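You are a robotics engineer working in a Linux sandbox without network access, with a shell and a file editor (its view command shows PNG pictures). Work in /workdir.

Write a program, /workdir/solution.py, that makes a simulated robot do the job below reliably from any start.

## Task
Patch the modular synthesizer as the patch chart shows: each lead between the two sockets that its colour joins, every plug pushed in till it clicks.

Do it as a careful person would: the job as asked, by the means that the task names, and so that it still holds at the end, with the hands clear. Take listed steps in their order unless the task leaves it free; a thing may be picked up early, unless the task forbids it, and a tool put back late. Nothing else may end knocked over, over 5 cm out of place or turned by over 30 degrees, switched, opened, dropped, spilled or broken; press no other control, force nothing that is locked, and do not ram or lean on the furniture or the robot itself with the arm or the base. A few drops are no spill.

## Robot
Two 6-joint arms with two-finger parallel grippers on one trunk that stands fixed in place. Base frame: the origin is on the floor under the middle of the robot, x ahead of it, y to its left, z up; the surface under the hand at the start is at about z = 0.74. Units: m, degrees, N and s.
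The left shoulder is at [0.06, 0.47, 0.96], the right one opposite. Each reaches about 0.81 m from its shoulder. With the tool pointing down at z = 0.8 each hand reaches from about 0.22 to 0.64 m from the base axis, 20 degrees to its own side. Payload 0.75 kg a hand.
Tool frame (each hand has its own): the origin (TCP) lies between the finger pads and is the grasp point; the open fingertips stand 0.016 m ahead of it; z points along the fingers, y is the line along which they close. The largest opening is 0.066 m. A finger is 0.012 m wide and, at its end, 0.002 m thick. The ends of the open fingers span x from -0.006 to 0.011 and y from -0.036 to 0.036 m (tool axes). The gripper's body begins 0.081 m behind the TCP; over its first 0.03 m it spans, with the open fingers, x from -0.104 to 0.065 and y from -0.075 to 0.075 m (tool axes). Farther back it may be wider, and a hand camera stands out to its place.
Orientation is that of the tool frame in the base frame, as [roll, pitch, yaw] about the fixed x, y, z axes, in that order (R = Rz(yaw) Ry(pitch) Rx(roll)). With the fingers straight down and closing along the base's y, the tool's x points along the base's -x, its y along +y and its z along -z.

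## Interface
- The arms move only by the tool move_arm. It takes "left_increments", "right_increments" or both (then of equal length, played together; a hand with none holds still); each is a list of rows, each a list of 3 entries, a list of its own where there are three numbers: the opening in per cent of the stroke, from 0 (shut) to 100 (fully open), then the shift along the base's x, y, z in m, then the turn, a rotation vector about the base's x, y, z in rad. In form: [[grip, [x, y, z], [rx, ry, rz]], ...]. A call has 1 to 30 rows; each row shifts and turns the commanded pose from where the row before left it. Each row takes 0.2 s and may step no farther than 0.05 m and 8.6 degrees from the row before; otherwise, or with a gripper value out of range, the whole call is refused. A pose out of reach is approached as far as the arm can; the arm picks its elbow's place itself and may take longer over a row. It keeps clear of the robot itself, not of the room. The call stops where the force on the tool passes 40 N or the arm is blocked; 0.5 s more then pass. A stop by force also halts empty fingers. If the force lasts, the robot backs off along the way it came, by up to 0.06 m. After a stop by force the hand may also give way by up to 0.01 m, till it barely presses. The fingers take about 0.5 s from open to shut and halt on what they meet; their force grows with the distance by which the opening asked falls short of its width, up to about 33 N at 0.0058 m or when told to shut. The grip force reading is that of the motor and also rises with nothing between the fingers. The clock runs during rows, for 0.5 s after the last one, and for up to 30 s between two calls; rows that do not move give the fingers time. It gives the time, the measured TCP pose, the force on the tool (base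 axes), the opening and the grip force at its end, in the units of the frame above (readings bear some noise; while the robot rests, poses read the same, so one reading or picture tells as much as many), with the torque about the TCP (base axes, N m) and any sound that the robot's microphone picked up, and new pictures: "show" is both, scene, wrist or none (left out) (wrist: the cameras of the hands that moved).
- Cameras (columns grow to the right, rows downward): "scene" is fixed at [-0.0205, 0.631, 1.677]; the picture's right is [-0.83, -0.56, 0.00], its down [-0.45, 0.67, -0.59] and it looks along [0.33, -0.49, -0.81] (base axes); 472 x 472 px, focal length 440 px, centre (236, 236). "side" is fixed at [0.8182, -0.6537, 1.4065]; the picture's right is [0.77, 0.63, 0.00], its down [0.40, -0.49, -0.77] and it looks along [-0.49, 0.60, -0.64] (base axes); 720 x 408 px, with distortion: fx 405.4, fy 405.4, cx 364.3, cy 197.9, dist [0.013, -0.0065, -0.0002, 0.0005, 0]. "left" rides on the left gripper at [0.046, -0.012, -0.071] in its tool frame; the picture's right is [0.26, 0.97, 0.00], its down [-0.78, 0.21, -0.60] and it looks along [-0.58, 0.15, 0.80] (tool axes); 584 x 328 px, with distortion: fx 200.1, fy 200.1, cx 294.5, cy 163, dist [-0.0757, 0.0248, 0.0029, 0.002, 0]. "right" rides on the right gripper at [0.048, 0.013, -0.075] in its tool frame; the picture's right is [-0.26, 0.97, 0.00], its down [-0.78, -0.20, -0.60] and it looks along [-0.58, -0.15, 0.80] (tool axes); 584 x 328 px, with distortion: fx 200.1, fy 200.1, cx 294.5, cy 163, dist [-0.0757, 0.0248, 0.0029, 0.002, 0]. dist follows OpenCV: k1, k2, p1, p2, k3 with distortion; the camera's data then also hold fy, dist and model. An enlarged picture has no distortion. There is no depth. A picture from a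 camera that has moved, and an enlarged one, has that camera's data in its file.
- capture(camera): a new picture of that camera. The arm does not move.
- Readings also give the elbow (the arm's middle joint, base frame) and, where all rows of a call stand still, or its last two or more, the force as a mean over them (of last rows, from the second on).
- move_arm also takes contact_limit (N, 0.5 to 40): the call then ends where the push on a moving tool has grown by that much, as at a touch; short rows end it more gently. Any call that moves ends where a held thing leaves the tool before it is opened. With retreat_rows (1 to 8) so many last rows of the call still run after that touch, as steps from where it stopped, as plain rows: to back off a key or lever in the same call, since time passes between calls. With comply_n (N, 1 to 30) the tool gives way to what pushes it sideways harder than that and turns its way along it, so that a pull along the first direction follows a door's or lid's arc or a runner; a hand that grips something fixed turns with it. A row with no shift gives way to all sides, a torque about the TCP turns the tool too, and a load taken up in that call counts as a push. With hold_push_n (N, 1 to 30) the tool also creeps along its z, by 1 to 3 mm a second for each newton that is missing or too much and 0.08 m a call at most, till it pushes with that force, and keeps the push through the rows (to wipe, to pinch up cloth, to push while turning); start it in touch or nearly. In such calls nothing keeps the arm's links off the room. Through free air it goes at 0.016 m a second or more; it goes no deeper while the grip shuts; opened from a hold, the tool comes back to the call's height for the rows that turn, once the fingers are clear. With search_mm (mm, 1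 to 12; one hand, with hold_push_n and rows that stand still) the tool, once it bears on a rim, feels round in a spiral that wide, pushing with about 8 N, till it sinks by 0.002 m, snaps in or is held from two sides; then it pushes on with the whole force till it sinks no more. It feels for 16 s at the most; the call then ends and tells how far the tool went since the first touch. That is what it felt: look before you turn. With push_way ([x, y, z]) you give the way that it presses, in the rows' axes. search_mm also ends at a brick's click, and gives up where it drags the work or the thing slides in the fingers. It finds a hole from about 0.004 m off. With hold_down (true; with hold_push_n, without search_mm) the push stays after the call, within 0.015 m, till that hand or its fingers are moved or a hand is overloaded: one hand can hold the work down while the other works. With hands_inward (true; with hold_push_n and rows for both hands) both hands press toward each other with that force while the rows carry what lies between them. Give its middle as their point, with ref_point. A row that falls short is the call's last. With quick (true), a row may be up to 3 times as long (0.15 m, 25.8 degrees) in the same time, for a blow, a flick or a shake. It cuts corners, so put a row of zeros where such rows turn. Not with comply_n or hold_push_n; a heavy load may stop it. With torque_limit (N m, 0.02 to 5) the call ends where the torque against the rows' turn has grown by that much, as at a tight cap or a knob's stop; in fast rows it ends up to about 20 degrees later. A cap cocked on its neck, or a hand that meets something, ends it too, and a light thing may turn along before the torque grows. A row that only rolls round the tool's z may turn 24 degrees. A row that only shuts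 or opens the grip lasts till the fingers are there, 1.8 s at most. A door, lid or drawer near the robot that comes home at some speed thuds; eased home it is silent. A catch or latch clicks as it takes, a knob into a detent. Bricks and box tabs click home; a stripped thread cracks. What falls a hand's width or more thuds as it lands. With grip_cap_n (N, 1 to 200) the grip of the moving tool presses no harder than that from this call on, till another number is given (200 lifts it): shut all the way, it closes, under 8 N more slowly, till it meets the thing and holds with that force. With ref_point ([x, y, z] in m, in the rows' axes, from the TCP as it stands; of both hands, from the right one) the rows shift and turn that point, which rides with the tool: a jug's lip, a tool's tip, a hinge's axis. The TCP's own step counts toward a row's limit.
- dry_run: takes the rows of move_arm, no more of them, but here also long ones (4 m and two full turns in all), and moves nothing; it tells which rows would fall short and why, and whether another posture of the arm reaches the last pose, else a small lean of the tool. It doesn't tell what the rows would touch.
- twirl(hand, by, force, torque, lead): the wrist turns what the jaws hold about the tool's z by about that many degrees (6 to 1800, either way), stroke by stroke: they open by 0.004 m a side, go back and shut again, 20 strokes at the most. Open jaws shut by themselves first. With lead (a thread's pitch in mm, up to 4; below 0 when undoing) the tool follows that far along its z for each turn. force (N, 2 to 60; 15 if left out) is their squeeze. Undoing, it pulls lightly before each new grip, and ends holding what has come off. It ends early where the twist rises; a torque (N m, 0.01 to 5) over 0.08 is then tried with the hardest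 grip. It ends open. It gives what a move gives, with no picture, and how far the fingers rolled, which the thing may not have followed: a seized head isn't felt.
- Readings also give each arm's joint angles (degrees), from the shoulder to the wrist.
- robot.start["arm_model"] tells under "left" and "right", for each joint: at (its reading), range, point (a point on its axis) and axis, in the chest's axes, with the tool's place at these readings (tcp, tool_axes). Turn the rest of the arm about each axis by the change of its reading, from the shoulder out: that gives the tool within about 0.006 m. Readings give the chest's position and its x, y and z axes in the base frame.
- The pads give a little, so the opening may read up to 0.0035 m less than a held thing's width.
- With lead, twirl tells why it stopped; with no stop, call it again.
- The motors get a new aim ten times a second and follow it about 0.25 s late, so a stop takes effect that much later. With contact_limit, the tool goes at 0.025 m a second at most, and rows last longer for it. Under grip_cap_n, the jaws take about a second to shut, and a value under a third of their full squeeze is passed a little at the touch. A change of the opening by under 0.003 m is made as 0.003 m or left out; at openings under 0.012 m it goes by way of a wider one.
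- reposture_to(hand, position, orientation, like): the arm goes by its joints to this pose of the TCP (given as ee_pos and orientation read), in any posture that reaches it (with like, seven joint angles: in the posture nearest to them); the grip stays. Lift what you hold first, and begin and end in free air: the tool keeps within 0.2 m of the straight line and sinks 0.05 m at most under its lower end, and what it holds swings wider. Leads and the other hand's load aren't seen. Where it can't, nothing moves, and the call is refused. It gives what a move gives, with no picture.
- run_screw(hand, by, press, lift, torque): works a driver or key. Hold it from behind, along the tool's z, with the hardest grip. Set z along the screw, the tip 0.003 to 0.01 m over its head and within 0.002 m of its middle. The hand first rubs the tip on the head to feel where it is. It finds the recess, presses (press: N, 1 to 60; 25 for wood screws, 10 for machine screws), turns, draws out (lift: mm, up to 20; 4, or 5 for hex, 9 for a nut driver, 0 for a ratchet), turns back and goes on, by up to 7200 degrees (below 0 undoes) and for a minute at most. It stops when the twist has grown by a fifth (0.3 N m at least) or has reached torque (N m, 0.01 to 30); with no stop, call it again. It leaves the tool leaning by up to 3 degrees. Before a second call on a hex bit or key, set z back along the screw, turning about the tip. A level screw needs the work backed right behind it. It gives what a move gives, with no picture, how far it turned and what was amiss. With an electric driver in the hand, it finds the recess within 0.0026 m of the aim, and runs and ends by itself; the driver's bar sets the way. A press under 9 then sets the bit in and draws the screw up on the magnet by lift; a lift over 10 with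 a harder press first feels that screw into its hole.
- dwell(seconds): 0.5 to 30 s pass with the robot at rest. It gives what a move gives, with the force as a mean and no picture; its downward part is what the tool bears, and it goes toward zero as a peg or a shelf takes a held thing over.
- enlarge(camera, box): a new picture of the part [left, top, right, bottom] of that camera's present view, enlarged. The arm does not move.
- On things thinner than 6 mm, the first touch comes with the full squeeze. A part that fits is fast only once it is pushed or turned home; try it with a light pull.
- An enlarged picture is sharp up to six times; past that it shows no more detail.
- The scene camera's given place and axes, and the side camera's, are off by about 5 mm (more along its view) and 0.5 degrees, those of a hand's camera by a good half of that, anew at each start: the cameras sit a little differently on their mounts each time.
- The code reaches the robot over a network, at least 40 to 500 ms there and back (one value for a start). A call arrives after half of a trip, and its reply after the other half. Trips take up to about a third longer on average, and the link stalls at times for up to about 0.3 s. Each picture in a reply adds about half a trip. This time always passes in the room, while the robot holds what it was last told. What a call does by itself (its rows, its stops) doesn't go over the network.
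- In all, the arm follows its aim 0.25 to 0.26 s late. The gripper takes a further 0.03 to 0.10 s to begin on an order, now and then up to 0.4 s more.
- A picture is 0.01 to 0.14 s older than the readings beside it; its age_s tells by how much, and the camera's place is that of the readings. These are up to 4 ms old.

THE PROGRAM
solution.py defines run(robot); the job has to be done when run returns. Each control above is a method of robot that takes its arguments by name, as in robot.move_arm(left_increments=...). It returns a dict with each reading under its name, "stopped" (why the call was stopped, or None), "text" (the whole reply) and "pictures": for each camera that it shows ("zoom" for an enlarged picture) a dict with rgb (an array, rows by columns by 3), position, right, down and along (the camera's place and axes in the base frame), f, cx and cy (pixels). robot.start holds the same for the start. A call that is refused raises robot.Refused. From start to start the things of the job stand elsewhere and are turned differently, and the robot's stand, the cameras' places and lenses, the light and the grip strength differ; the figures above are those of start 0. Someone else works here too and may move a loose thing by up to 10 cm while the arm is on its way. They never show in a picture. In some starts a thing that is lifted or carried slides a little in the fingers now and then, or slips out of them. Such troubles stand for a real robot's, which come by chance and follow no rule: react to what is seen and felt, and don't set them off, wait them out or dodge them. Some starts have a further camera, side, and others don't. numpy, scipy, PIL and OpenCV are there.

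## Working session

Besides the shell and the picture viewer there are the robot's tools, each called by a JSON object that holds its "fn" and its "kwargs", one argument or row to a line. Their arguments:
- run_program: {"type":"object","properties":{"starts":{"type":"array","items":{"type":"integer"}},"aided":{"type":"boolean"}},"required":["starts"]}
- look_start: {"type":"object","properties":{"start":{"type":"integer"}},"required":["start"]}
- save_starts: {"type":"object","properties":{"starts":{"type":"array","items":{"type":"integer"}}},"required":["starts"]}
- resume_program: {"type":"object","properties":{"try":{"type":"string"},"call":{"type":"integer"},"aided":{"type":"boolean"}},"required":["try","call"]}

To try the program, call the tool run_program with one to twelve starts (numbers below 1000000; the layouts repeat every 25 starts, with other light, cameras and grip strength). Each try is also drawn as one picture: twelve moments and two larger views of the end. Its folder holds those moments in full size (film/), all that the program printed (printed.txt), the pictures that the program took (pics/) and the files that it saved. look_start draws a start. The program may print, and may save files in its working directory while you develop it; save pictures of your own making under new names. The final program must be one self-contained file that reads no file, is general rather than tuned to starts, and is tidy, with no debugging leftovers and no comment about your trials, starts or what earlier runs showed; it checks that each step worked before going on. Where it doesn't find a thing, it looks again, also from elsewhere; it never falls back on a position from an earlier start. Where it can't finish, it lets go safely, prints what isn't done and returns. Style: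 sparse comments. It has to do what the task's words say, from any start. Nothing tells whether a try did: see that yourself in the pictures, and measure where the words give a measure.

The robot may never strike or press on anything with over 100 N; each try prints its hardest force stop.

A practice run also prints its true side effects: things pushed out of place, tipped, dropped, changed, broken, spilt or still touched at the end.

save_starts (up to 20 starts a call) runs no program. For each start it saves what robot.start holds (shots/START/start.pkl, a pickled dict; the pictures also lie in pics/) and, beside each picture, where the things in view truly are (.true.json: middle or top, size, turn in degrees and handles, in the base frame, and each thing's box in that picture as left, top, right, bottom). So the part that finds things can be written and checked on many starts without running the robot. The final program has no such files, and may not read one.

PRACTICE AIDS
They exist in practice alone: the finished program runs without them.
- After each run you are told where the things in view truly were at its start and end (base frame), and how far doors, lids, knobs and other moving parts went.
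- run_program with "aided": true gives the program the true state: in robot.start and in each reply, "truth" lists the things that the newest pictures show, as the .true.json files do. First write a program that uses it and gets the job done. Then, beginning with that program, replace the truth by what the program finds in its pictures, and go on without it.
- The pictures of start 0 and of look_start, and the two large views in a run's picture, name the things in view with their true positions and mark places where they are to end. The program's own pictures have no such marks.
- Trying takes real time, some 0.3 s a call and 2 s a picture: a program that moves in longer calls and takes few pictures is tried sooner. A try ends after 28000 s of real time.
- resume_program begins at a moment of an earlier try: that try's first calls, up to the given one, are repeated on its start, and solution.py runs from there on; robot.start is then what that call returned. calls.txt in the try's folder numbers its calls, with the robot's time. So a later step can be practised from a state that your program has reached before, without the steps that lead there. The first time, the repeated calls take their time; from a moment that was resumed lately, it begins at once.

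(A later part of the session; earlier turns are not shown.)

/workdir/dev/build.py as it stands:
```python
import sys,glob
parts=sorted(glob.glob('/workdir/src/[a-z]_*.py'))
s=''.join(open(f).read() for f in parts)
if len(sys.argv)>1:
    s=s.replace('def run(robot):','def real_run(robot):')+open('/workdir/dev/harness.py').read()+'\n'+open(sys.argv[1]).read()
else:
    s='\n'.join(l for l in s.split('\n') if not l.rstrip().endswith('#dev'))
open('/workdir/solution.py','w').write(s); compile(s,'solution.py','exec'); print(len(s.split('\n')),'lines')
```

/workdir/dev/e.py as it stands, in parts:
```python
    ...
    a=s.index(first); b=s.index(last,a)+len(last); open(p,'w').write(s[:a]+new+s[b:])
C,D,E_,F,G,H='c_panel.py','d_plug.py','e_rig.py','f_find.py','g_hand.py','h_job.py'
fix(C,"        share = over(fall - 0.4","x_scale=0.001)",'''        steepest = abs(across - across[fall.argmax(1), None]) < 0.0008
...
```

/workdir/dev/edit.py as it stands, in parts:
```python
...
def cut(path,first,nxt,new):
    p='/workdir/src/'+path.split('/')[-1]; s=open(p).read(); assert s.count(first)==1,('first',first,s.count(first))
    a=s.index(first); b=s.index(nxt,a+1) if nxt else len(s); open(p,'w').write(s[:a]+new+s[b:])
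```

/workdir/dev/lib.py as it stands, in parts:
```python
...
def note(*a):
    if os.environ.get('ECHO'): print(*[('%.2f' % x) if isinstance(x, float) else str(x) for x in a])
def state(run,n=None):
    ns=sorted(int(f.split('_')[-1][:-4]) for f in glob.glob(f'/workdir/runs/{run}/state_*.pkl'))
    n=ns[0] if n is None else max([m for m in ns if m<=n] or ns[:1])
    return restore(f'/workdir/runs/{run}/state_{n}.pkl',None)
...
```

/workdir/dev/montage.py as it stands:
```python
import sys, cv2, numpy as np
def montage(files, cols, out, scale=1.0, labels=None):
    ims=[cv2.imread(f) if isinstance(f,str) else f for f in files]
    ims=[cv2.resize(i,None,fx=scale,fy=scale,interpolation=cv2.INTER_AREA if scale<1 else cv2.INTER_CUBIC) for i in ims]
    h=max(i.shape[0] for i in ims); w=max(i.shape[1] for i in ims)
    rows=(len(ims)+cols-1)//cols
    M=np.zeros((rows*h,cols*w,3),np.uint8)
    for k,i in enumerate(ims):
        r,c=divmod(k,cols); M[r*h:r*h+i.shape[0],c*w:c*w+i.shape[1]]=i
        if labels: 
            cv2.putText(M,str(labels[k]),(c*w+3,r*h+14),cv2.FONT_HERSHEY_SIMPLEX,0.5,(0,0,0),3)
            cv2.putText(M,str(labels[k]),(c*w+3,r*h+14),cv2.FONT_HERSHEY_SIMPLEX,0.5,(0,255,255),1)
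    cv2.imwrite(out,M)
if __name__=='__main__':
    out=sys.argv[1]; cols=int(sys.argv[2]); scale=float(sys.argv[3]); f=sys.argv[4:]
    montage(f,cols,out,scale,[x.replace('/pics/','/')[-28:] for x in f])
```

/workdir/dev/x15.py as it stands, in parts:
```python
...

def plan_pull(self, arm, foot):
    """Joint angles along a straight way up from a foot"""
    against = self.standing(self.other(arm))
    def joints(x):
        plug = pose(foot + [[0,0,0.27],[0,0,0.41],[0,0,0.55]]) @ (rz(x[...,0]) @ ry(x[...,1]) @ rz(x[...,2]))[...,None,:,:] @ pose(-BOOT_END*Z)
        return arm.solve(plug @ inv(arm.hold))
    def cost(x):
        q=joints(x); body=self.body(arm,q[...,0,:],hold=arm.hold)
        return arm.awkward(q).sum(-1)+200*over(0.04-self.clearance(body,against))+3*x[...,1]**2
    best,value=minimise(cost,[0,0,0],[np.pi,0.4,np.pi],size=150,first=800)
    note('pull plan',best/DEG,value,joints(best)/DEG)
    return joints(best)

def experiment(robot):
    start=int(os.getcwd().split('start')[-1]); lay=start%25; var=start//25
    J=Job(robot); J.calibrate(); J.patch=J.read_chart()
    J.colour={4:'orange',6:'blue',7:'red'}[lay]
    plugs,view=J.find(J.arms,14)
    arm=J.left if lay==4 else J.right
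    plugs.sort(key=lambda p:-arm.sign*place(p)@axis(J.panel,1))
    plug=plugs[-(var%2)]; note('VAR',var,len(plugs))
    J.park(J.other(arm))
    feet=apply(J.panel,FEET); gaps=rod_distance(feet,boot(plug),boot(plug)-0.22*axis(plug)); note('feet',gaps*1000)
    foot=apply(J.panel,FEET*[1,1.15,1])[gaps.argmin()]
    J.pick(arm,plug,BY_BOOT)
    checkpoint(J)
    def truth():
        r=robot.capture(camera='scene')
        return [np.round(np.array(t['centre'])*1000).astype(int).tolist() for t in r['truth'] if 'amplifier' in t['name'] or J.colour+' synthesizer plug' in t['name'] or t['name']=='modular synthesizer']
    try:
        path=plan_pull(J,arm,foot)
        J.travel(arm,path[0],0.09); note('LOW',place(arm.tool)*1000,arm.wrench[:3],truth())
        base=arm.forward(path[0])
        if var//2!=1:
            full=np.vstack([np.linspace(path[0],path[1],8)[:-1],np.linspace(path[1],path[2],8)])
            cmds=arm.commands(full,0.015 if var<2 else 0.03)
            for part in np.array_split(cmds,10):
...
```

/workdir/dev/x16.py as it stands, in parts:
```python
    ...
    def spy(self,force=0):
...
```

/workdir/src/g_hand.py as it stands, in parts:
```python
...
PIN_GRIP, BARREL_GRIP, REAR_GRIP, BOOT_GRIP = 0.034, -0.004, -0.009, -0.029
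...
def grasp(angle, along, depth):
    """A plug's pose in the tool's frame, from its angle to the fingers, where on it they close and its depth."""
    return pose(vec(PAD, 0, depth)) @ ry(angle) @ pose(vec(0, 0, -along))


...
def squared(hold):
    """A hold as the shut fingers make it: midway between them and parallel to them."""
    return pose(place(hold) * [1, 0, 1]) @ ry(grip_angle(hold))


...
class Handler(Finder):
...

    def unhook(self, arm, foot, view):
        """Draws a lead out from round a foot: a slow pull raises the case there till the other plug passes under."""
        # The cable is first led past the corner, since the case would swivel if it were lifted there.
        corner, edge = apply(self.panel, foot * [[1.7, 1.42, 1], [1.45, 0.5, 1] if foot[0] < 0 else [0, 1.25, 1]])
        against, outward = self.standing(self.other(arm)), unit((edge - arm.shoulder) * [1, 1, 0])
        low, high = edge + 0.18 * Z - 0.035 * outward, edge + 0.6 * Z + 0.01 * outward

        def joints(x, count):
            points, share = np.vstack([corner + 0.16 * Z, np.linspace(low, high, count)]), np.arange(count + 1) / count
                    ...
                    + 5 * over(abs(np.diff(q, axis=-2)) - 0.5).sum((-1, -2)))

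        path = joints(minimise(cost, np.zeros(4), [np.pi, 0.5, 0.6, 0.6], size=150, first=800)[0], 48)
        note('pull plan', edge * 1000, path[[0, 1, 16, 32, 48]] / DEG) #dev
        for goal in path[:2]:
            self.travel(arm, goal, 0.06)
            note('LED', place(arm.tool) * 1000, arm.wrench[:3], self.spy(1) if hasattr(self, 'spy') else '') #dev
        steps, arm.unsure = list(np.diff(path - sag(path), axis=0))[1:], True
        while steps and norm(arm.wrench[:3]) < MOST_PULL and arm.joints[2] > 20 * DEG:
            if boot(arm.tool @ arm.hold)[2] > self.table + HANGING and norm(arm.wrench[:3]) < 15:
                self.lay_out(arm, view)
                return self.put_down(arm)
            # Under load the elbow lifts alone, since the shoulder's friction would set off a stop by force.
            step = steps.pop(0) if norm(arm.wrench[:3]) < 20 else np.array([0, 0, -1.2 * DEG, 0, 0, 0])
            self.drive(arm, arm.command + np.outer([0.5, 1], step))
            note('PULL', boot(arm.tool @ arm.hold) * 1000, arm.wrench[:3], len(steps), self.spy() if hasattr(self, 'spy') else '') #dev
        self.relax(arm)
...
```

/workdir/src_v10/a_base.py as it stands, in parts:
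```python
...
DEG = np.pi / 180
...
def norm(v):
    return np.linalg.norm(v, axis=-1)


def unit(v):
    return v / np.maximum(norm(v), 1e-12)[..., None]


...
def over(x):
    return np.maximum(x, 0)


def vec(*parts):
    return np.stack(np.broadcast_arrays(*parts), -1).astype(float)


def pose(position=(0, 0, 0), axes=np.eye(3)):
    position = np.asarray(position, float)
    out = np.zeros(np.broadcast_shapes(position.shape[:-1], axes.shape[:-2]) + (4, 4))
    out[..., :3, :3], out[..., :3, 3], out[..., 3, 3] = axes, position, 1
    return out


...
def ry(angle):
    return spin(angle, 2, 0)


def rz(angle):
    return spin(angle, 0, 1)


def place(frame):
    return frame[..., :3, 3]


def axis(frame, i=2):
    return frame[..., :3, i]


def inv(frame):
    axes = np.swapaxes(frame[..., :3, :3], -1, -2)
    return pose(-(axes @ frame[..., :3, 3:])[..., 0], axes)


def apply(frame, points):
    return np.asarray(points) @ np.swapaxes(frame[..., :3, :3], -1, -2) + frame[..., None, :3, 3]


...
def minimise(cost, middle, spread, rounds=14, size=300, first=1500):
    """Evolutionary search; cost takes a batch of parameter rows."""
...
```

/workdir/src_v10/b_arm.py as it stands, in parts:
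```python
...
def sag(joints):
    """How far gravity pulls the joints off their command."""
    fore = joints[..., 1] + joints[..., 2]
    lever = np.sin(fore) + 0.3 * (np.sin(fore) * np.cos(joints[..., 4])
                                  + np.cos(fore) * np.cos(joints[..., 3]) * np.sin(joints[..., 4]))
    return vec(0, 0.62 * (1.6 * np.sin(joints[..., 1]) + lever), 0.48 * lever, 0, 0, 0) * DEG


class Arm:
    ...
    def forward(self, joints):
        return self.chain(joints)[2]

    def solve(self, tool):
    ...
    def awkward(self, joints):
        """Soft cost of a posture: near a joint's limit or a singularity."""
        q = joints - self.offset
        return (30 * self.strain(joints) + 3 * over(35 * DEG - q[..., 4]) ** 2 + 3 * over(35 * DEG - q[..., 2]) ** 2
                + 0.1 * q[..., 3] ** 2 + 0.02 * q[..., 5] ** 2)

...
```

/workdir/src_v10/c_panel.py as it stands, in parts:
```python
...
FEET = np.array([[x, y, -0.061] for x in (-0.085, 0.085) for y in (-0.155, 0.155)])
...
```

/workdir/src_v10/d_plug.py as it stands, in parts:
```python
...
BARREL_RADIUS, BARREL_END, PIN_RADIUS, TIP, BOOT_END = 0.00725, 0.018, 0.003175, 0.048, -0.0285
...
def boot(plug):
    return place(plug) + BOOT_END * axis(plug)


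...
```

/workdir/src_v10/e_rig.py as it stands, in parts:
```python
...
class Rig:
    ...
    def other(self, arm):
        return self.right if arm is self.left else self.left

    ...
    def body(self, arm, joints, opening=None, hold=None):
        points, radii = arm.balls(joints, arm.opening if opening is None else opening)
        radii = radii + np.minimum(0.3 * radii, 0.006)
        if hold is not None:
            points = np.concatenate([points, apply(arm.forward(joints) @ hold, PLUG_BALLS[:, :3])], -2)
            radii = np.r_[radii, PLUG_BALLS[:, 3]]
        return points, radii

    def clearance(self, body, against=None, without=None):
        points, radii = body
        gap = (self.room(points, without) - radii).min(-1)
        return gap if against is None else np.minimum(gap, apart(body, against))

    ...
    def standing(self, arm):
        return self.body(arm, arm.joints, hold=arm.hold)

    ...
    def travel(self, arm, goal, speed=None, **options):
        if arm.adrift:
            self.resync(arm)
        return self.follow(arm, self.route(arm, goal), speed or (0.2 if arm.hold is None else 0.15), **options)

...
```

```bash
cd /workdir/dev; python3 - <<'E'
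from montage import montage
import glob
a=sorted(glob.glob('/workdir/runs/034_start6/snap*')); b=sorted(glob.glob('/workdir/runs/034_start7/snap*'))
f=[a[i] for i in (2,3,5,7,9,10,12,14)]+[b[i] for i in (1,2,4,7,10,12,13,15)]
montage(f,4,'/workdir/view/m1.png',0.68,[x[-24:] for x in f])
E
```

```text
(no output)
```

View /workdir/view/m1.png

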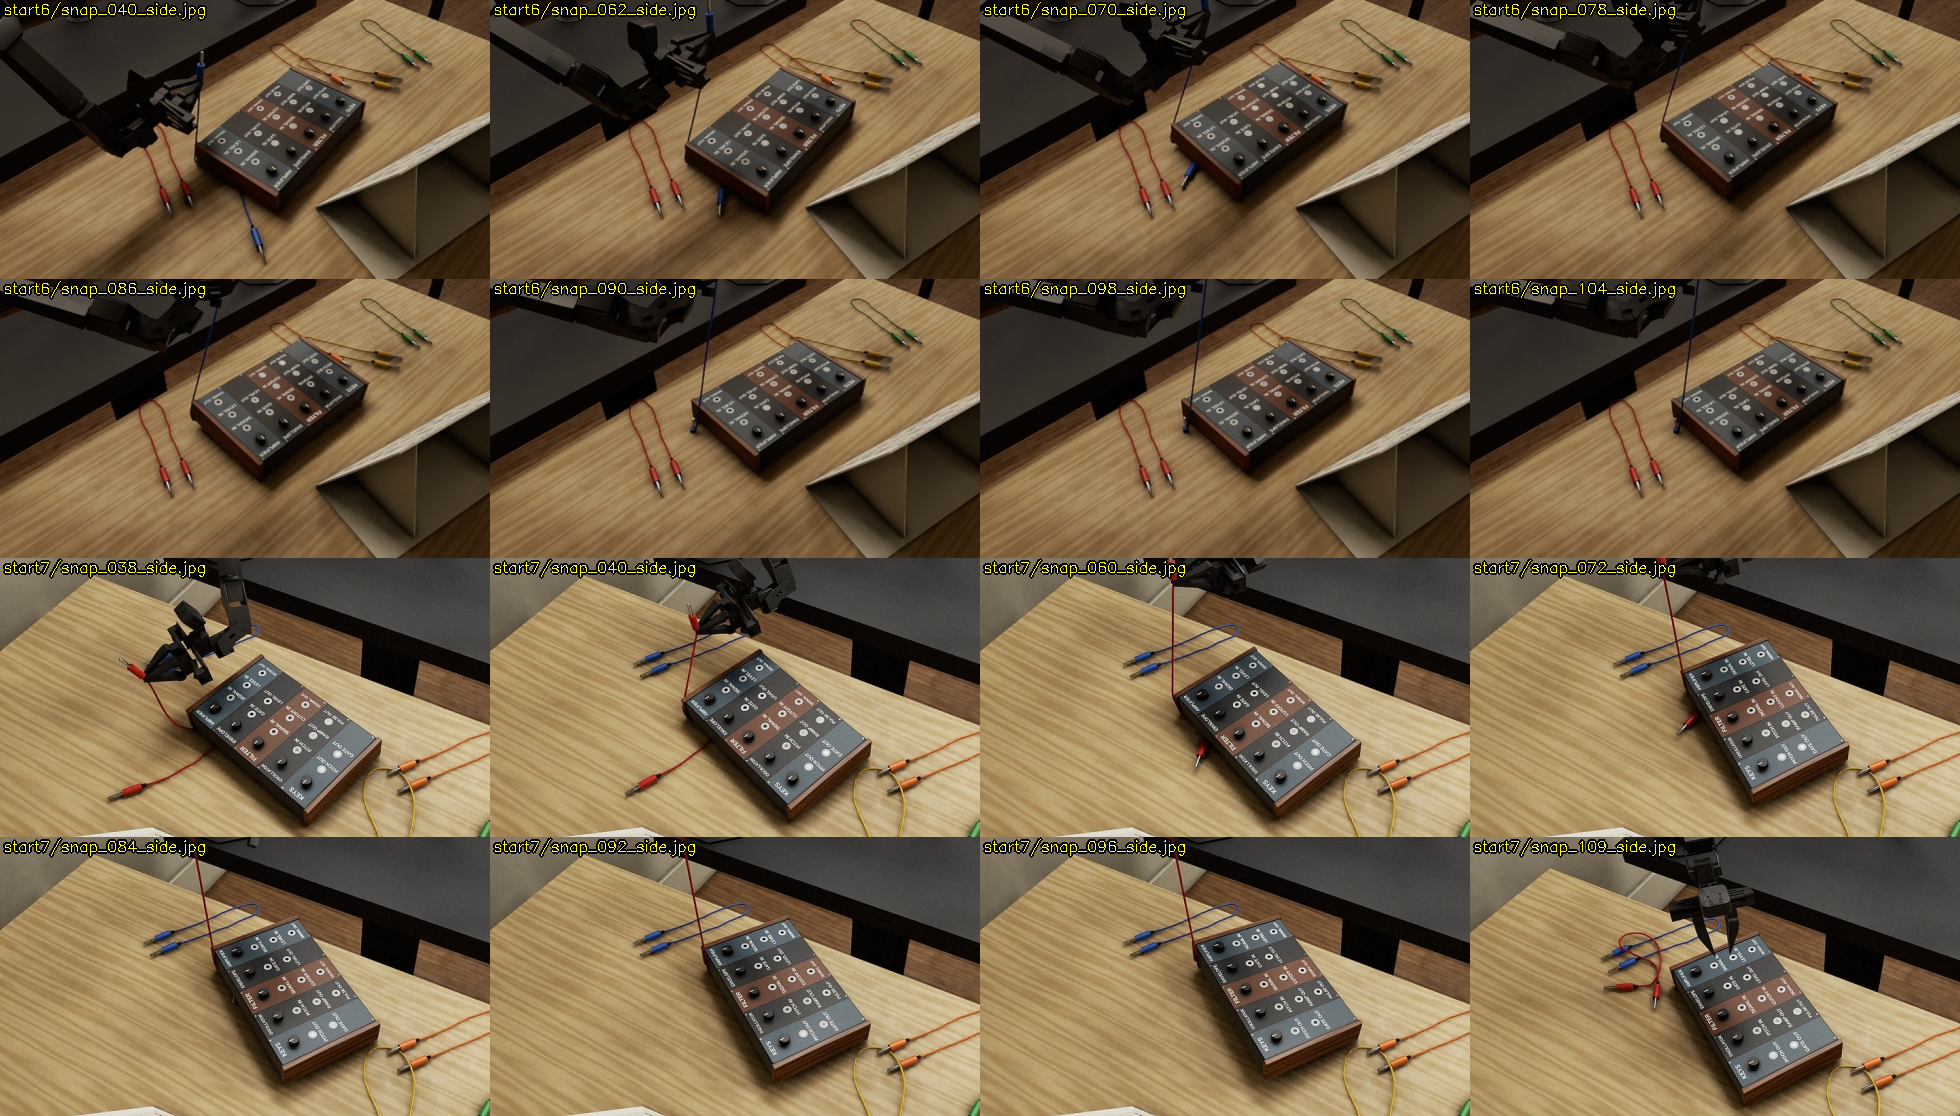

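```bash
cd /workdir/dev; python3 - <<'E'
from edit import *
cut('g_hand.py','    def unhook(self, arm, foot, view):','        while steps and norm(arm.wrench','''    def plan_pull(self, arm, foot):
        """Joint angles for a sweep round a foot, and for a pull upward from a face of the case beyond it."""
        turns = np.sign(foot[1]) * np.linspace(75, 145 if foot[0] > 0 else 215, 4) * DEG
        sweep = apply(self.panel, foot + vec(0.2 * np.cos(turns), 0.2 * np.sin(turns), np.linspace(0.1, 0.15, 4)))
        edge = apply(self.panel, [foot * ([0, 1.25, 1] if foot[0] > 0 else [1.45, 0.5, 1])])[0]
        against, outward = self.standing(self.other(arm)), unit((edge - arm.shoulder) * [1, 1, 0])
        low, high = edge + 0.22 * Z - 0.035 * outward, edge + 0.6 * Z + 0.01 * outward

        def joints(x, count):
            before, after = np.r_[3:-1:-1, np.zeros(count)] / 3, np.r_[np.zeros(4), np.linspace(0, 1, count)]
            heading, slope = np.moveaxis(x.reshape(-1, 2, 3) @ np.array([before, 1 + 0 * after, after]), 1, 0)
            return arm.solve(pose(np.vstack([sweep, np.linspace(low, high, count)])) @ rz(heading) @ ry(slope)
                             @ pose(-BOOT_END * Z) @ inv(arm.hold))

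        def cost(x):
            q = joints(x, 6)
            gap = self.clearance(self.body(arm, q[:, :5], hold=arm.hold), against).min(-1)
            backward = over(np.diff(q[:, 4:, 1:3], axis=1) + 3 * DEG).sum((1, 2))
            tilts = x[:, 4] ** 2 + (x[:, 4] + x[:, 5]) ** 2 + 0.3 * (x[:, 4] + x[:, 3]) ** 2
            return (arm.awkward(q).mean(-1) + 200 * over(0.025 - gap) + 10 * backward + 2 * tilts
                    + 0.3 * (x[:, 0] ** 2 + x[:, 2] ** 2) + 2 * (over(65 * DEG - q[:, 4:, 2]) ** 2).sum(-1)
                    + 5 * over(abs(np.diff(q, axis=1)) - 0.6).sum((1, 2)))

        best, value = minimise(cost, np.zeros(6), [1, np.pi, 0.5, 0.6, 0.6, 0.6], size=150, first=1000)
        note('pull plan', edge * 1000, best / DEG, value, joints(best, 3)[0] / DEG) #dev
        return np.split(joints(best, 44)[0], [4])

    def unhook(self, arm, foot, view):
        """Draws a lead out from round a foot: a slow pull raises the case there till the other plug passes under."""
        # The taut cable is first led past the corner, since the case would swivel if it were lifted there.
        sweep, path = self.plan_pull(arm, foot)
        for goal in (*sweep, path[0]):
            self.travel(arm, goal, 0.06)
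            note('LED', place(arm.tool) * 1000, arm.wrench[:3], self.spy(1) if hasattr(self, 'spy') else '') #dev
        steps, arm.unsure = list(np.diff(path - sag(path), axis=0)), True
''')
E
export OMP_NUM_THREADS=1; cat > t1.py <<'E'
import os; os.environ['ECHO']='1'
from lib import *
import time
for run,n,foot in (('032_start156',26,0),('032_start157',119,2),('032_start154',26,1),('032_start154',26,3)):
    J=state(run,n); a=J.right if foot%2==0 else J.left
    a.hold=squared(grasp(-75*DEG,BOOT_GRIP,0.01)); a.opening=0.0065
    for k in range(2):
        t=time.time(); s,p=J.plan_pull(a,FEET[foot]); print(time.time()-t)
    for q in (*s,p[0],p[-1]): print(boot(a.forward(q)@a.hold),axis(a.forward(q)),axis(a.forward(q)@a.hold),round(a.awkward(q),2),round(J.clearance(J.body(a,q,hold=a.hold)),3))
E
python3 t1.py
```

```text
pull plan [366.29  15.67 739.99] [-13.42 110.76 -18.05  14.48  19.18 -22.83] 2.24 [[   3.61   54.83   84.04   74.8    78.43 -137.94]
 [   6.36   41.04  118.35   80.     78.97 -159.08]
 [  35.35   38.56  126.54  106.21   76.45 -165.52]
 [  51.37   50.1    95.59  113.79   69.73 -148.86]
 [  35.74   45.58   85.14   96.69   75.94 -130.99]
 [  38.35   29.99   79.15  106.61   67.75 -114.13]
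 [  42.5    26.98   54.76  107.48   49.75  -94.98]]
0.8087325096130371
pull plan [366.29  15.67 739.99] [-13.3  109.13 -19.87   8.45  22.57 -24.26] 2.27 [[   3.19   55.55   85.14   77.71   79.32 -139.91]
 [   6.17   41.1   119.44   81.7    78.93 -160.21]
 [  35.96   37.13  127.77  107.97   74.52 -165.41]
 [  51.99   47.73   97.02  113.57   65.3  -147.75]
 [  36.13   43.33   86.41   95.06   72.12 -129.4 ]
 [  38.82   27.85   80.43  104.87   63.71 -112.98]
 [  43.37   24.88   56.48  104.96   45.39  -94.32]]
0.5875740051269531
[ 0.48 -0.25  0.84] [-0.1   0.96 -0.28] [-0.05  0.51  0.86] 0.31 0.061
[ 0.32 -0.24  0.86] [-0.17  0.96 -0.23] [-0.08  0.46  0.88] 0.36 0.072
[ 0.22 -0.12  0.87] [-0.25  0.95 -0.18] [-0.11  0.41  0.9 ] 0.52 0.027
[0.24 0.04 0.89] [-0.32  0.94 -0.13] [-0.13  0.36  0.92] 0.53 0.044
[ 0.35 -0.01  0.96] [-0.32  0.94 -0.13] [-0.13  0.36  0.92] 0.38 0.109
[0.37 0.02 1.34] [0.01 0.96 0.29] [-0.   -0.03  1.  ] 0.39 0.134
pull plan [ 446.24 -237.48  739.77] [-10.31  90.8   -7.68   1.86   9.07 -16.91] 1.30 [[ -19.89   69.73   72.7    84.23   99.54 -142.54]
 [ -21.03   60.6    92.53   78.69  100.9  -153.6 ]
 [ -16.94   53.32  108.96   77.94   99.38 -162.61]
 [  -5.63   48.18  119.07   85.03   97.2  -167.23]
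 [   0.82   40.13  107.2    93.23   94.98 -147.19]
 [   3.46   19.82   99.51  105.68   91.5  -119.95]
 [   6.78   14.     75.14  113.25   77.09  -94.58]]
0.5957686901092529
pull plan [ 446.24 -237.48  739.77] [ -0.49  92.54  -9.05   1.26  10.69 -17.89] 1.29 [[ -18.59   74.74   59.33   77.54  106.85 -135.36]
 [ -19.75   62.53   85.35   72.95  104.46 -149.39]
 [ -16.14   53.51  105.31   74.02  100.24 -159.63]
 [  -5.56   47.28  118.08   83.25   96.21 -165.42]
 [   0.77   39.85  105.76   90.98   94.56 -145.5 ]
 [   3.25   20.06   98.31  104.13   91.76 -118.76]
 [   6.61   14.2    74.48  112.47   77.35  -93.79]]
0.6609938144683838
[ 0.54 -0.42  0.84] [-0.04  1.    0.05] [-0.01  0.21  0.98] 0.28 0.027
[ 0.46 -0.41  0.86] [-0.04  1.    0.06] [-0.01  0.2   0.98] 0.29 0.043
[ 0.39 -0.36  0.87] [-0.04  1.    0.07] [-0.01  0.19  0.98] 0.31 0.059
[ 0.35 -0.29  0.89] [-0.04  1.    0.08] [-0.01  0.19  0.98] 0.37 0.075
[ 0.42 -0.26  0.96] [-0.04  1.    0.08] [-0.01  0.19  0.98] 0.37 0.124
[ 0.45 -0.23  1.34] [0.11 0.92 0.38] [-0.01 -0.12  0.99] 0.43 0.138
pull plan [313.02 -14.34 740.62] [   5.13 -117.29   23.44   19.96   38.07  -33.73] 2.99 [[-10.56  40.15  93.61 -50.3   68.55 130.52]
 [-17.52  22.85 126.24 -64.54  62.41 144.83]
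 [-48.48  22.81 127.68 -93.57  53.28 145.51]
 [-58.31  40.84  95.07 -94.93  52.31 131.12]
 [-41.02  35.71  87.08 -76.71  66.68 117.22]
 [-41.93  22.13  80.74 -89.55  62.97 101.31]
 [-46.54  19.12  60.15 -94.56  46.43  85.26]]
0.5673041343688965
pull plan [313.02 -14.34 740.62] [  -6.62 -126.13   19.55   37.45   27.4   -28.66] 2.82 [[ -15.06   44.13   81.85  -35.7    78.08  132.92]
 [ -20.1    27.92  116.15  -52.04   70.82  144.4 ]
 [ -44.77   30.09  119.75  -82.2    65.49  146.72]
 [ -55.02   48.8    89.11  -95.61   68.21  136.92]
 [ -38.87   44.05   80.69  -81.27   80.75  123.74]
 [ -39.93   30.29   74.65  -95.47   77.41  105.78]
 [ -43.47   27.12   52.78 -103.12   61.54   87.15]]
0.5797388553619385
[0.41 0.25 0.84] [-0.44 -0.47 -0.76] [-0.61 -0.66  0.42] 0.14 0.092
[0.25 0.23 0.86] [-0.52 -0.6  -0.61] [-0.51 -0.6   0.61] 0.2 0.055
[0.16 0.11 0.87] [-0.56 -0.71 -0.42] [-0.4  -0.5   0.77] 0.32 0.025
[ 0.19 -0.05  0.89] [-0.58 -0.79 -0.21] [-0.27 -0.37  0.89] 0.37 0.038
[0.3  0.02 0.96] [-0.58 -0.79 -0.21] [-0.27 -0.37  0.89] 0.28 0.114
[ 0.32 -0.02  1.34] [-0.27 -0.92  0.28] [0.01 0.02 1.  ] 0.35 0.133
pull plan [439.11  98.82 740.62] [ 10.51 -93.29  12.28   5.45   5.38 -11.21] 1.54 [[  -1.41   72.73   65.09  -99.2    87.33  138.34]
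 [  -0.63   63.37   86.15  -96.78   92.96  149.57]
 [  -4.86   56.56  102.39  -97.53   95.47  158.94]
 [ -15.31   52.36  111.47 -104.18   95.93  164.11]
 [ -20.85   45.67   99.13 -109.85   88.    146.63]
 [ -23.84   24.75   92.91 -116.72   74.82  124.92]
 [ -27.26   19.2    66.98 -112.88   54.9   100.39]]
0.6187059879302979
pull plan [439.11  98.82 740.62] [ -0.73 -89.92  11.31   8.74   5.25 -12.19] 1.53 [[  -1.11   75.39   55.67  -91.07   90.31  131.06]
 [  -0.48   63.67   82.62  -92.25   93.22  146.23]
 [  -4.78   56.02  102.33  -96.81   94.66  158.35]
 [ -15.85   51.83  114.   -107.77   95.62  166.32]
 [ -21.46   44.5   101.93 -113.32   86.62  148.99]
 [ -24.64   23.5    95.23 -119.7    72.82  127.64]
 [ -28.15   18.01   69.28 -115.78   52.59  104.13]]
0.7352914810180664
[0.58 0.25 0.84] [-0.01 -1.    0.02] [-0.   -0.24  0.97] 0.34 0.03
[0.5  0.26 0.86] [-0.01 -1.    0.07] [-0.   -0.19  0.98] 0.37 0.042
[0.42 0.23 0.87] [-0.   -0.99  0.12] [-0.   -0.14  0.99] 0.42 0.054
[0.36 0.18 0.89] [ 0.   -0.99  0.17] [ 0.   -0.09  1.  ] 0.5 0.066
[0.41 0.12 0.96] [ 0.   -0.99  0.17] [ 0.   -0.09  1.  ] 0.5 0.121
[0.45 0.09 1.34] [ 0.18 -0.91  0.37] [-0.02  0.12  0.99] 0.45 0.137
```

```bash
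cd /workdir; python3 dev/build.py dev/x16.py
```

```text
2154 lines
```

{"fn": "run_program", "kwargs": {
  "starts": [6,31,206,81,7,32,207],
  "aided": true
}}

```text
start 6: the program ran to its end; ended at 224 s after 103 calls; force stops 0; side effects: none; picture: runs/035_start6/film.png
truly, at the start (base frame, m): red synthesizer lead middle [0.3, -0.117, 0.743]; red synthesizer plug middle [0.445, -0.148, 0.747], turned 69.0 degrees; red synthesizer plug middle [0.429, -0.189, 0.747], turned 69.0 degrees; yellow synthesizer lead middle [0.401, 0.402, 0.743]; yellow synthesizer plug middle [0.529, 0.477, 0.747], turned 112.0 degrees; yellow synthesizer plug middle [0.546, 0.436, 0.747], turned 112.0 degrees; blue synthesizer lead middle [0.481, -0.075, 0.743]; blue synthesizer plug middle [0.621, -0.124, 0.747], turned 63.0 degrees; blue synthesizer plug middle [0.601, -0.163, 0.747], turned 63.0 degrees; green synthesizer lead middle [0.406, 0.649, 0.743]; green synthesizer plug middle [0.552, 0.621, 0.747], turned 70.0 degrees; green synthesizer plug middle [0.537, 0.579, 0.747], turned 70.0 degrees; orange synthesizer lead middle [0.3, 0.361, 0.744]; orange synthesizer plug middle [0.449, 0.368, 0.748], turned 86.0 degrees; orange synthesizer plug middle [0.444, 0.324, 0.747], turned 84.0 degrees; modular synthesizer middle [0.482, 0.107, 0.771], turned -84.0 degrees
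truly, at the end (base frame, m): red synthesizer lead middle [0.3, -0.117, 0.743]; red synthesizer plug middle [0.445, -0.148, 0.747], turned 69.0 degrees; red synthesizer plug middle [0.429, -0.189, 0.748], turned 70.0 degrees; yellow synthesizer lead middle [0.401, 0.402, 0.743]; yellow synthesizer plug middle [0.529, 0.477, 0.747], turned 112.0 degrees; yellow synthesizer plug middle [0.546, 0.436, 0.747], turned 112.0 degrees; blue synthesizer lead middle [0.437, -0.232, 0.756]; blue synthesizer plug middle [0.425, -0.23, 0.75], turned 63.0 degrees; blue synthesizer plug middle [0.493, -0.248, 0.752], turned 102.0 degrees; green synthesizer lead middle [0.406, 0.649, 0.743]; green synthesizer plug middle [0.552, 0.621, 0.747], turned 70.0 degrees; green synthesizer plug middle [0.537, 0.579, 0.747], turned 70.0 degrees; orange synthesizer lead middle [0.3, 0.361, 0.744]; orange synthesizer plug middle [0.449, 0.368, 0.748], turned 86.0 degrees; orange synthesizer plug middle [0.444, 0.324, 0.747], turned 84.0 degrees; modular envelope knob middle [0.543, 0.048, 0.807], turned to -0.0 degrees (shut -135.0, open 135.0)
truly, parts that move: modular keys knob turns from -135 (shut) to 135 (open) degrees: -0 at the start, -0 to -0 on the way, -0 at the end; modular oscillator knob turns from -135 (shut) to 135 (open) degrees: -0 at the start, -0 to -0 on the way, -0 at the end; modular envelope knob turns from -135 (shut) to 135 (open) degrees: -0 at the start, -0 to -0 on the way, -0 at the end; modular amplifier knob turns from -135 (shut) to 135 (open) degrees: -0 at the start, -0 to -0 on the way, -0 at the end

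start 31: the program ran to its end; ended at 221 s after 102 calls; force stops 0; side effects: none; picture: runs/035_start31/film.png
truly, at the start (base frame, m): red synthesizer lead middle [0.3, -0.117, 0.743]; red synthesizer plug middle [0.445, -0.148, 0.747], turned 69.0 degrees; red synthesizer plug middle [0.429, -0.189, 0.747], turned 69.0 degrees; yellow synthesizer lead middle [0.401, 0.402, 0.743]; yellow synthesizer plug middle [0.529, 0.477, 0.747], turned 112.0 degrees; yellow synthesizer plug middle [0.546, 0.436, 0.747], turned 112.0 degrees; blue synthesizer lead middle [0.481, -0.075, 0.743]; blue synthesizer plug middle [0.621, -0.124, 0.747], turned 63.0 degrees; blue synthesizer plug middle [0.601, -0.163, 0.747], turned 63.0 degrees; green synthesizer lead middle [0.406, 0.649, 0.743]; green synthesizer plug middle [0.552, 0.621, 0.747], turned 70.0 degrees; green synthesizer plug middle [0.537, 0.579, 0.747], turned 70.0 degrees; orange synthesizer lead middle [0.3, 0.361, 0.744]; orange synthesizer plug middle [0.449, 0.368, 0.748], turned 86.0 degrees; orange synthesizer plug middle [0.444, 0.324, 0.747], turned 84.0 degrees; modular synthesizer middle [0.482, 0.107, 0.771], turned -84.0 degrees
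truly, at the end (base frame, m): red synthesizer lead middle [0.301, -0.117, 0.743]; red synthesizer plug middle [0.449, -0.136, 0.748], turned 77.0 degrees; red synthesizer plug middle [0.431, -0.187, 0.748], turned 72.0 degrees; yellow synthesizer lead middle [0.401, 0.402, 0.743]; yellow synthesizer plug middle [0.529, 0.477, 0.747], turned 112.0 degrees; yellow synthesizer plug middle [0.546, 0.436, 0.747], turned 112.0 degrees; blue synthesizer lead middle [0.483, -0.203, 0.75]; blue synthesizer plug middle [0.465, -0.223, 0.748], turned 42.0 degrees; blue synthesizer plug middle [0.45, -0.293, 0.748], turned 57.0 degrees; green synthesizer lead middle [0.406, 0.649, 0.743]; green synthesizer plug middle [0.552, 0.621, 0.747], turned 70.0 degrees; green synthesizer plug middle [0.537, 0.579, 0.747], turned 70.0 degrees; orange synthesizer lead middle [0.3, 0.361, 0.744]; orange synthesizer plug middle [0.449, 0.368, 0.748], turned 86.0 degrees; orange synthesizer plug middle [0.444, 0.324, 0.747], turned 84.0 degrees; modular envelope knob middle [0.543, 0.048, 0.807], turned to -0.0 degrees (shut -135.0, open 135.0)
truly, parts that move: modular keys knob turns from -135 (shut) to 135 (open) degrees: -0 at the start, -0 to -0 on the way, -0 at the end; modular oscillator knob turns from -135 (shut) to 135 (open) degrees: -0 at the start, -0 to -0 on the way, -0 at the end; modular envelope knob turns from -135 (shut) to 135 (open) degrees: -0 at the start, -0 to -0 on the way, -0 at the end; modular amplifier knob turns from -135 (shut) to 135 (open) degrees: -0 at the start, -0 to -0 on the way, -0 at the end

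start 206: the program ran to its end; ended at 199 s after 97 calls; force stops 0; side effects: none; picture: runs/035_start206/film.png
truly, at the start (base frame, m): red synthesizer lead middle [0.3, -0.117, 0.743]; red synthesizer plug middle [0.445, -0.148, 0.747], turned 69.0 degrees; red synthesizer plug middle [0.429, -0.189, 0.747], turned 69.0 degrees; yellow synthesizer lead middle [0.401, 0.402, 0.743]; yellow synthesizer plug middle [0.529, 0.477, 0.747], turned 112.0 degrees; yellow synthesizer plug middle [0.546, 0.436, 0.747], turned 112.0 degrees; blue synthesizer lead middle [0.481, -0.075, 0.743]; blue synthesizer plug middle [0.621, -0.124, 0.747], turned 63.0 degrees; blue synthesizer plug middle [0.601, -0.163, 0.747], turned 63.0 degrees; green synthesizer lead middle [0.406, 0.649, 0.743]; green synthesizer plug middle [0.552, 0.621, 0.747], turned 70.0 degrees; green synthesizer plug middle [0.537, 0.579, 0.747], turned 70.0 degrees; orange synthesizer lead middle [0.3, 0.361, 0.744]; orange synthesizer plug middle [0.449, 0.368, 0.748], turned 86.0 degrees; orange synthesizer plug middle [0.444, 0.324, 0.747], turned 84.0 degrees; modular synthesizer middle [0.482, 0.107, 0.771], turned -84.0 degrees
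truly, at the end (base frame, m): red synthesizer lead middle [0.3, -0.118, 0.743]; red synthesizer plug middle [0.445, -0.151, 0.747], turned 70.0 degrees; red synthesizer plug middle [0.429, -0.189, 0.748], turned 69.0 degrees; yellow synthesizer lead middle [0.401, 0.402, 0.743]; yellow synthesizer plug middle [0.529, 0.477, 0.747], turned 112.0 degrees; yellow synthesizer plug middle [0.546, 0.436, 0.747], turned 112.0 degrees; blue synthesizer lead middle [0.427, -0.244, 0.753]; blue synthesizer plug middle [0.448, -0.374, 0.749], turned 98.0 degrees; blue synthesizer plug middle [0.452, -0.252, 0.751], turned -87.0 degrees; green synthesizer lead middle [0.406, 0.649, 0.743]; green synthesizer plug middle [0.552, 0.621, 0.747], turned 70.0 degrees; green synthesizer plug middle [0.537, 0.579, 0.747], turned 70.0 degrees; orange synthesizer lead middle [0.3, 0.361, 0.744]; orange synthesizer plug middle [0.449, 0.368, 0.748], turned 86.0 degrees; orange synthesizer plug middle [0.444, 0.324, 0.747], turned 84.0 degrees; modular envelope knob middle [0.55, 0.047, 0.807], turned to -0.0 degrees (shut -135.0, open 135.0)
truly, parts that move: modular keys knob turns from -135 (shut) to 135 (open) degrees: -0 at the start, -0 to -0 on the way, -0 at the end; modular oscillator knob turns from -135 (shut) to 135 (open) degrees: -0 at the start, -0 to -0 on the way, -0 at the end; modular envelope knob turns from -135 (shut) to 135 (open) degrees: -0 at the start, -0 to -0 on the way, -0 at the end; modular amplifier knob turns from -135 (shut) to 135 (open) degrees: -0 at the start, -0 to -0 on the way, -0 at the end

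start 81: the program ran to its end; ended at 191 s after 100 calls; force stops 0; side effects: none; picture: runs/035_start81/film.png
truly, at the start (base frame, m): red synthesizer lead middle [0.3, -0.117, 0.743]; red synthesizer plug middle [0.445, -0.148, 0.747], turned 69.0 degrees; red synthesizer plug middle [0.429, -0.189, 0.747], turned 69.0 degrees; yellow synthesizer lead middle [0.401, 0.402, 0.743]; yellow synthesizer plug middle [0.529, 0.477, 0.747], turned 112.0 degrees; yellow synthesizer plug middle [0.546, 0.436, 0.747], turned 112.0 degrees; blue synthesizer lead middle [0.481, -0.075, 0.743]; blue synthesizer plug middle [0.621, -0.124, 0.747], turned 63.0 degrees; blue synthesizer plug middle [0.601, -0.163, 0.747], turned 63.0 degrees; green synthesizer lead middle [0.406, 0.649, 0.743]; green synthesizer plug middle [0.552, 0.621, 0.747], turned 70.0 degrees; green synthesizer plug middle [0.537, 0.579, 0.747], turned 70.0 degrees; orange synthesizer lead middle [0.3, 0.361, 0.744]; orange synthesizer plug middle [0.449, 0.368, 0.748], turned 86.0 degrees; orange synthesizer plug middle [0.444, 0.324, 0.747], turned 84.0 degrees; modular keys knob middle [0.532, 0.244, 0.807], turned to -0.0 degrees (shut -135.0, open 135.0)
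truly, at the end (base frame, m): red synthesizer lead middle [0.299, -0.123, 0.743]; red synthesizer plug middle [0.438, -0.173, 0.748], turned 65.0 degrees; red synthesizer plug middle [0.43, -0.186, 0.748], turned 70.0 degrees; yellow synthesizer lead middle [0.401, 0.402, 0.743]; yellow synthesizer plug middle [0.529, 0.477, 0.747], turned 112.0 degrees; yellow synthesizer plug middle [0.546, 0.436, 0.747], turned 112.0 degrees; blue synthesizer lead middle [0.382, -0.207, 0.754]; blue synthesizer plug middle [0.451, -0.339, 0.748], turned 164.0 degrees; blue synthesizer plug middle [0.468, -0.226, 0.748], turned -129.0 degrees; green synthesizer lead middle [0.406, 0.649, 0.743]; green synthesizer plug middle [0.552, 0.621, 0.747], turned 70.0 degrees; green synthesizer plug middle [0.537, 0.579, 0.747], turned 70.0 degrees; orange synthesizer lead middle [0.3, 0.361, 0.744]; orange synthesizer plug middle [0.449, 0.368, 0.748], turned 86.0 degrees; orange synthesizer plug middle [0.444, 0.324, 0.747], turned 84.0 degrees; modular synthesizer middle [0.561, 0.11, 0.771], turned -55.0 degrees
truly, parts that move: modular keys knob turns from -135 (shut) to 135 (open) degrees: -0 at the start, -0 to -0 on the way, -0 at the end; modular oscillator knob turns from -135 (shut) to 135 (open) degrees: -0 at the start, -0 to -0 on the way, -0 at the end; modular envelope knob turns from -135 (shut) to 135 (open) degrees: -0 at the start, -0 to -0 on the way, -0 at the end; modular amplifier knob turns from -135 (shut) to 135 (open) degrees: -0 at the start, -0 to -0 on the way, -0 at the end

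start 7: the program ran to its end; ended at 182 s after 103 calls; force stops 0; side effects: none; picture: runs/035_start7/film.png
truly, at the start (base frame, m): red synthesizer lead middle [0.56, -0.203, 0.743]; red synthesizer plug middle [0.7, -0.25, 0.747], turned 63.0 degrees; red synthesizer plug middle [0.68, -0.29, 0.747], turned 63.0 degrees; yellow synthesizer lead middle [0.54, 0.215, 0.745]; yellow synthesizer plug middle [0.657, 0.302, 0.747], turned 114.0 degrees; yellow synthesizer plug middle [0.675, 0.261, 0.747], turned 114.0 degrees; blue synthesizer lead middle [0.319, -0.336, 0.742]; blue synthesizer plug middle [0.455, -0.395, 0.747], turned 59.0 degrees; blue synthesizer plug middle [0.432, -0.432, 0.747], turned 59.0 degrees; green synthesizer lead middle [0.372, 0.435, 0.743]; green synthesizer plug middle [0.521, 0.438, 0.747], turned 83.0 degrees; green synthesizer plug middle [0.515, 0.394, 0.747], turned 83.0 degrees; orange synthesizer lead middle [0.345, 0.312, 0.743]; orange synthesizer plug middle [0.474, 0.239, 0.747], turned 52.0 degrees; orange synthesizer plug middle [0.447, 0.204, 0.747], turned 52.0 degrees; modular synthesizer middle [0.498, -0.048, 0.771], turned -105.0 degrees
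truly, at the end (base frame, m): red synthesizer lead middle [0.486, -0.275, 0.762]; red synthesizer plug middle [0.518, -0.365, 0.748], turned 119.0 degrees; red synthesizer plug middle [0.548, -0.302, 0.748], turned -142.0 degrees; yellow synthesizer lead middle [0.54, 0.215, 0.745]; yellow synthesizer plug middle [0.657, 0.302, 0.747], turned 114.0 degrees; yellow synthesizer plug middle [0.675, 0.261, 0.747], turned 114.0 degrees; blue synthesizer lead middle [0.319, -0.336, 0.742]; blue synthesizer plug middle [0.455, -0.395, 0.747], turned 59.0 degrees; blue synthesizer plug middle [0.432, -0.432, 0.747], turned 59.0 degrees; green synthesizer lead middle [0.372, 0.435, 0.743]; green synthesizer plug middle [0.521, 0.438, 0.747], turned 83.0 degrees; green synthesizer plug middle [0.515, 0.394, 0.747], turned 83.0 degrees; orange synthesizer lead middle [0.345, 0.312, 0.743]; orange synthesizer plug middle [0.474, 0.239, 0.747], turned 52.0 degrees; orange synthesizer plug middle [0.447, 0.204, 0.747], turned 52.0 degrees; modular envelope knob middle [0.515, -0.136, 0.807], turned to -0.0 degrees (shut -135.0, open 135.0)
truly, parts that move: modular amplifier knob turns from -135 (shut) to 135 (open) degrees: -0 at the start, -0 to -0 on the way, -0 at the end; modular oscillator knob turns from -135 (shut) to 135 (open) degrees: -0 at the start, -0 to -0 on the way, -0 at the end; modular envelope knob turns from -135 (shut) to 135 (open) degrees: -0 at the start, -0 to -0 on the way, -0 at the end; modular keys knob turns from -135 (shut) to 135 (open) degrees: -0 at the start, -0 to -0 on the way, -0 at the end

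start 32: the program ran to its end; ended at 200 s after 115 calls; force stops 0; side effects: none; picture: runs/035_start32/film.png
truly, at the start (base frame, m): red synthesizer lead middle [0.56, -0.203, 0.743]; red synthesizer plug middle [0.7, -0.25, 0.747], turned 63.0 degrees; red synthesizer plug middle [0.68, -0.29, 0.747], turned 63.0 degrees; yellow synthesizer lead middle [0.54, 0.215, 0.745]; yellow synthesizer plug middle [0.657, 0.302, 0.747], turned 114.0 degrees; yellow synthesizer plug middle [0.675, 0.261, 0.747], turned 114.0 degrees; blue synthesizer lead middle [0.319, -0.336, 0.742]; blue synthesizer plug middle [0.455, -0.395, 0.747], turned 59.0 degrees; blue synthesizer plug middle [0.432, -0.432, 0.747], turned 59.0 degrees; green synthesizer lead middle [0.372, 0.435, 0.743]; green synthesizer plug middle [0.521, 0.438, 0.747], turned 83.0 degrees; green synthesizer plug middle [0.515, 0.394, 0.747], turned 83.0 degrees; orange synthesizer lead middle [0.345, 0.312, 0.743]; orange synthesizer plug middle [0.474, 0.239, 0.747], turned 52.0 degrees; orange synthesizer plug middle [0.447, 0.204, 0.747], turned 52.0 degrees; modular amplifier knob middle [0.525, -0.192, 0.807], turned to -0.0 degrees (shut -135.0, open 135.0)
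truly, at the end (base frame, m): red synthesizer lead middle [0.465, -0.301, 0.746]; red synthesizer plug middle [0.5, -0.359, 0.748], turned -53.0 degrees; red synthesizer plug middle [0.565, -0.381, 0.748], turned 97.0 degrees; yellow synthesizer lead middle [0.54, 0.215, 0.745]; yellow synthesizer plug middle [0.657, 0.302, 0.747], turned 114.0 degrees; yellow synthesizer plug middle [0.675, 0.261, 0.747], turned 114.0 degrees; blue synthesizer lead middle [0.319, -0.336, 0.742]; blue synthesizer plug middle [0.455, -0.395, 0.747], turned 59.0 degrees; blue synthesizer plug middle [0.432, -0.432, 0.747], turned 59.0 degrees; green synthesizer lead middle [0.372, 0.435, 0.743]; green synthesizer plug middle [0.521, 0.438, 0.747], turned 83.0 degrees; green synthesizer plug middle [0.515, 0.394, 0.747], turned 83.0 degrees; orange synthesizer lead middle [0.345, 0.312, 0.743]; orange synthesizer plug middle [0.474, 0.239, 0.747], turned 52.0 degrees; orange synthesizer plug middle [0.447, 0.204, 0.747], turned 52.0 degrees; modular envelope knob middle [0.487, -0.144, 0.807], turned to -0.0 degrees (shut -135.0, open 135.0)
truly, parts that move: modular amplifier knob turns from -135 (shut) to 135 (open) degrees: -0 at the start, -0 to -0 on the way, -0 at the end; modular oscillator knob turns from -135 (shut) to 135 (open) degrees: -0 at the start, -0 to -0 on the way, -0 at the end; modular envelope knob turns from -135 (shut) to 135 (open) degrees: -0 at the start, -0 to -0 on the way, -0 at the end; modular keys knob turns from -135 (shut) to 135 (open) degrees: -0 at the start, -0 to -0 on the way, -0 at the end

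start 207: the program ran to its end; ended at 195 s after 113 calls; force stops 0; side effects: none; picture: runs/035_start207/film.png
truly, at the start (base frame, m): red synthesizer lead middle [0.559, -0.203, 0.743]; red synthesizer plug middle [0.7, -0.25, 0.747], turned 63.0 degrees; red synthesizer plug middle [0.68, -0.29, 0.747], turned 63.0 degrees; yellow synthesizer lead middle [0.54, 0.215, 0.745]; yellow synthesizer plug middle [0.658, 0.302, 0.747], turned 114.0 degrees; yellow synthesizer plug middle [0.676, 0.261, 0.747], turned 114.0 degrees; blue synthesizer lead middle [0.318, -0.336, 0.742]; blue synthesizer plug middle [0.455, -0.395, 0.747], turned 59.0 degrees; blue synthesizer plug middle [0.432, -0.432, 0.747], turned 59.0 degrees; green synthesizer lead middle [0.373, 0.435, 0.743]; green synthesizer plug middle [0.521, 0.438, 0.747], turned 83.0 degrees; green synthesizer plug middle [0.515, 0.394, 0.747], turned 83.0 degrees; orange synthesizer lead middle [0.345, 0.312, 0.743]; orange synthesizer plug middle [0.474, 0.239, 0.747], turned 52.0 degrees; orange synthesizer plug middle [0.447, 0.204, 0.747], turned 52.0 degrees; modular keys knob middle [0.592, 0.063, 0.807], turned to -0.0 degrees (shut -135.0, open 135.0)
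truly, at the end (base frame, m): red synthesizer lead middle [0.444, -0.311, 0.746]; red synthesizer plug middle [0.521, -0.334, 0.748], turned -19.0 degrees; red synthesizer plug middle [0.547, -0.428, 0.748], turned 95.0 degrees; yellow synthesizer lead middle [0.54, 0.215, 0.745]; yellow synthesizer plug middle [0.658, 0.302, 0.747], turned 114.0 degrees; yellow synthesizer plug middle [0.676, 0.261, 0.747], turned 114.0 degrees; blue synthesizer lead middle [0.318, -0.336, 0.742]; blue synthesizer plug middle [0.455, -0.394, 0.748], turned 59.0 degrees; blue synthesizer plug middle [0.432, -0.432, 0.747], turned 59.0 degrees; green synthesizer lead middle [0.373, 0.435, 0.743]; green synthesizer plug middle [0.521, 0.438, 0.747], turned 83.0 degrees; green synthesizer plug middle [0.515, 0.394, 0.747], turned 83.0 degrees; orange synthesizer lead middle [0.345, 0.312, 0.743]; orange synthesizer plug middle [0.474, 0.239, 0.747], turned 52.0 degrees; orange synthesizer plug middle [0.447, 0.204, 0.747], turned 52.0 degrees; modular envelope knob middle [0.489, -0.145, 0.807], turned to -0.0 degrees (shut -135.0, open 135.0)
truly, parts that move: modular keys knob turns from -135 (shut) to 135 (open) degrees: -0 at the start, -0 to -0 on the way, -0 at the end; modular amplifier knob turns from -135 (shut) to 135 (open) degrees: -0 at the start, -0 to -0 on the way, -0 at the end; modular oscillator knob turns from -135 (shut) to 135 (open) degrees: -0 at the start, -0 to -0 on the way, -0 at the end; modular envelope knob turns from -135 (shut) to 135 (open) degrees: -0 at the start, -0 to -0 on the way, -0 at the end
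```

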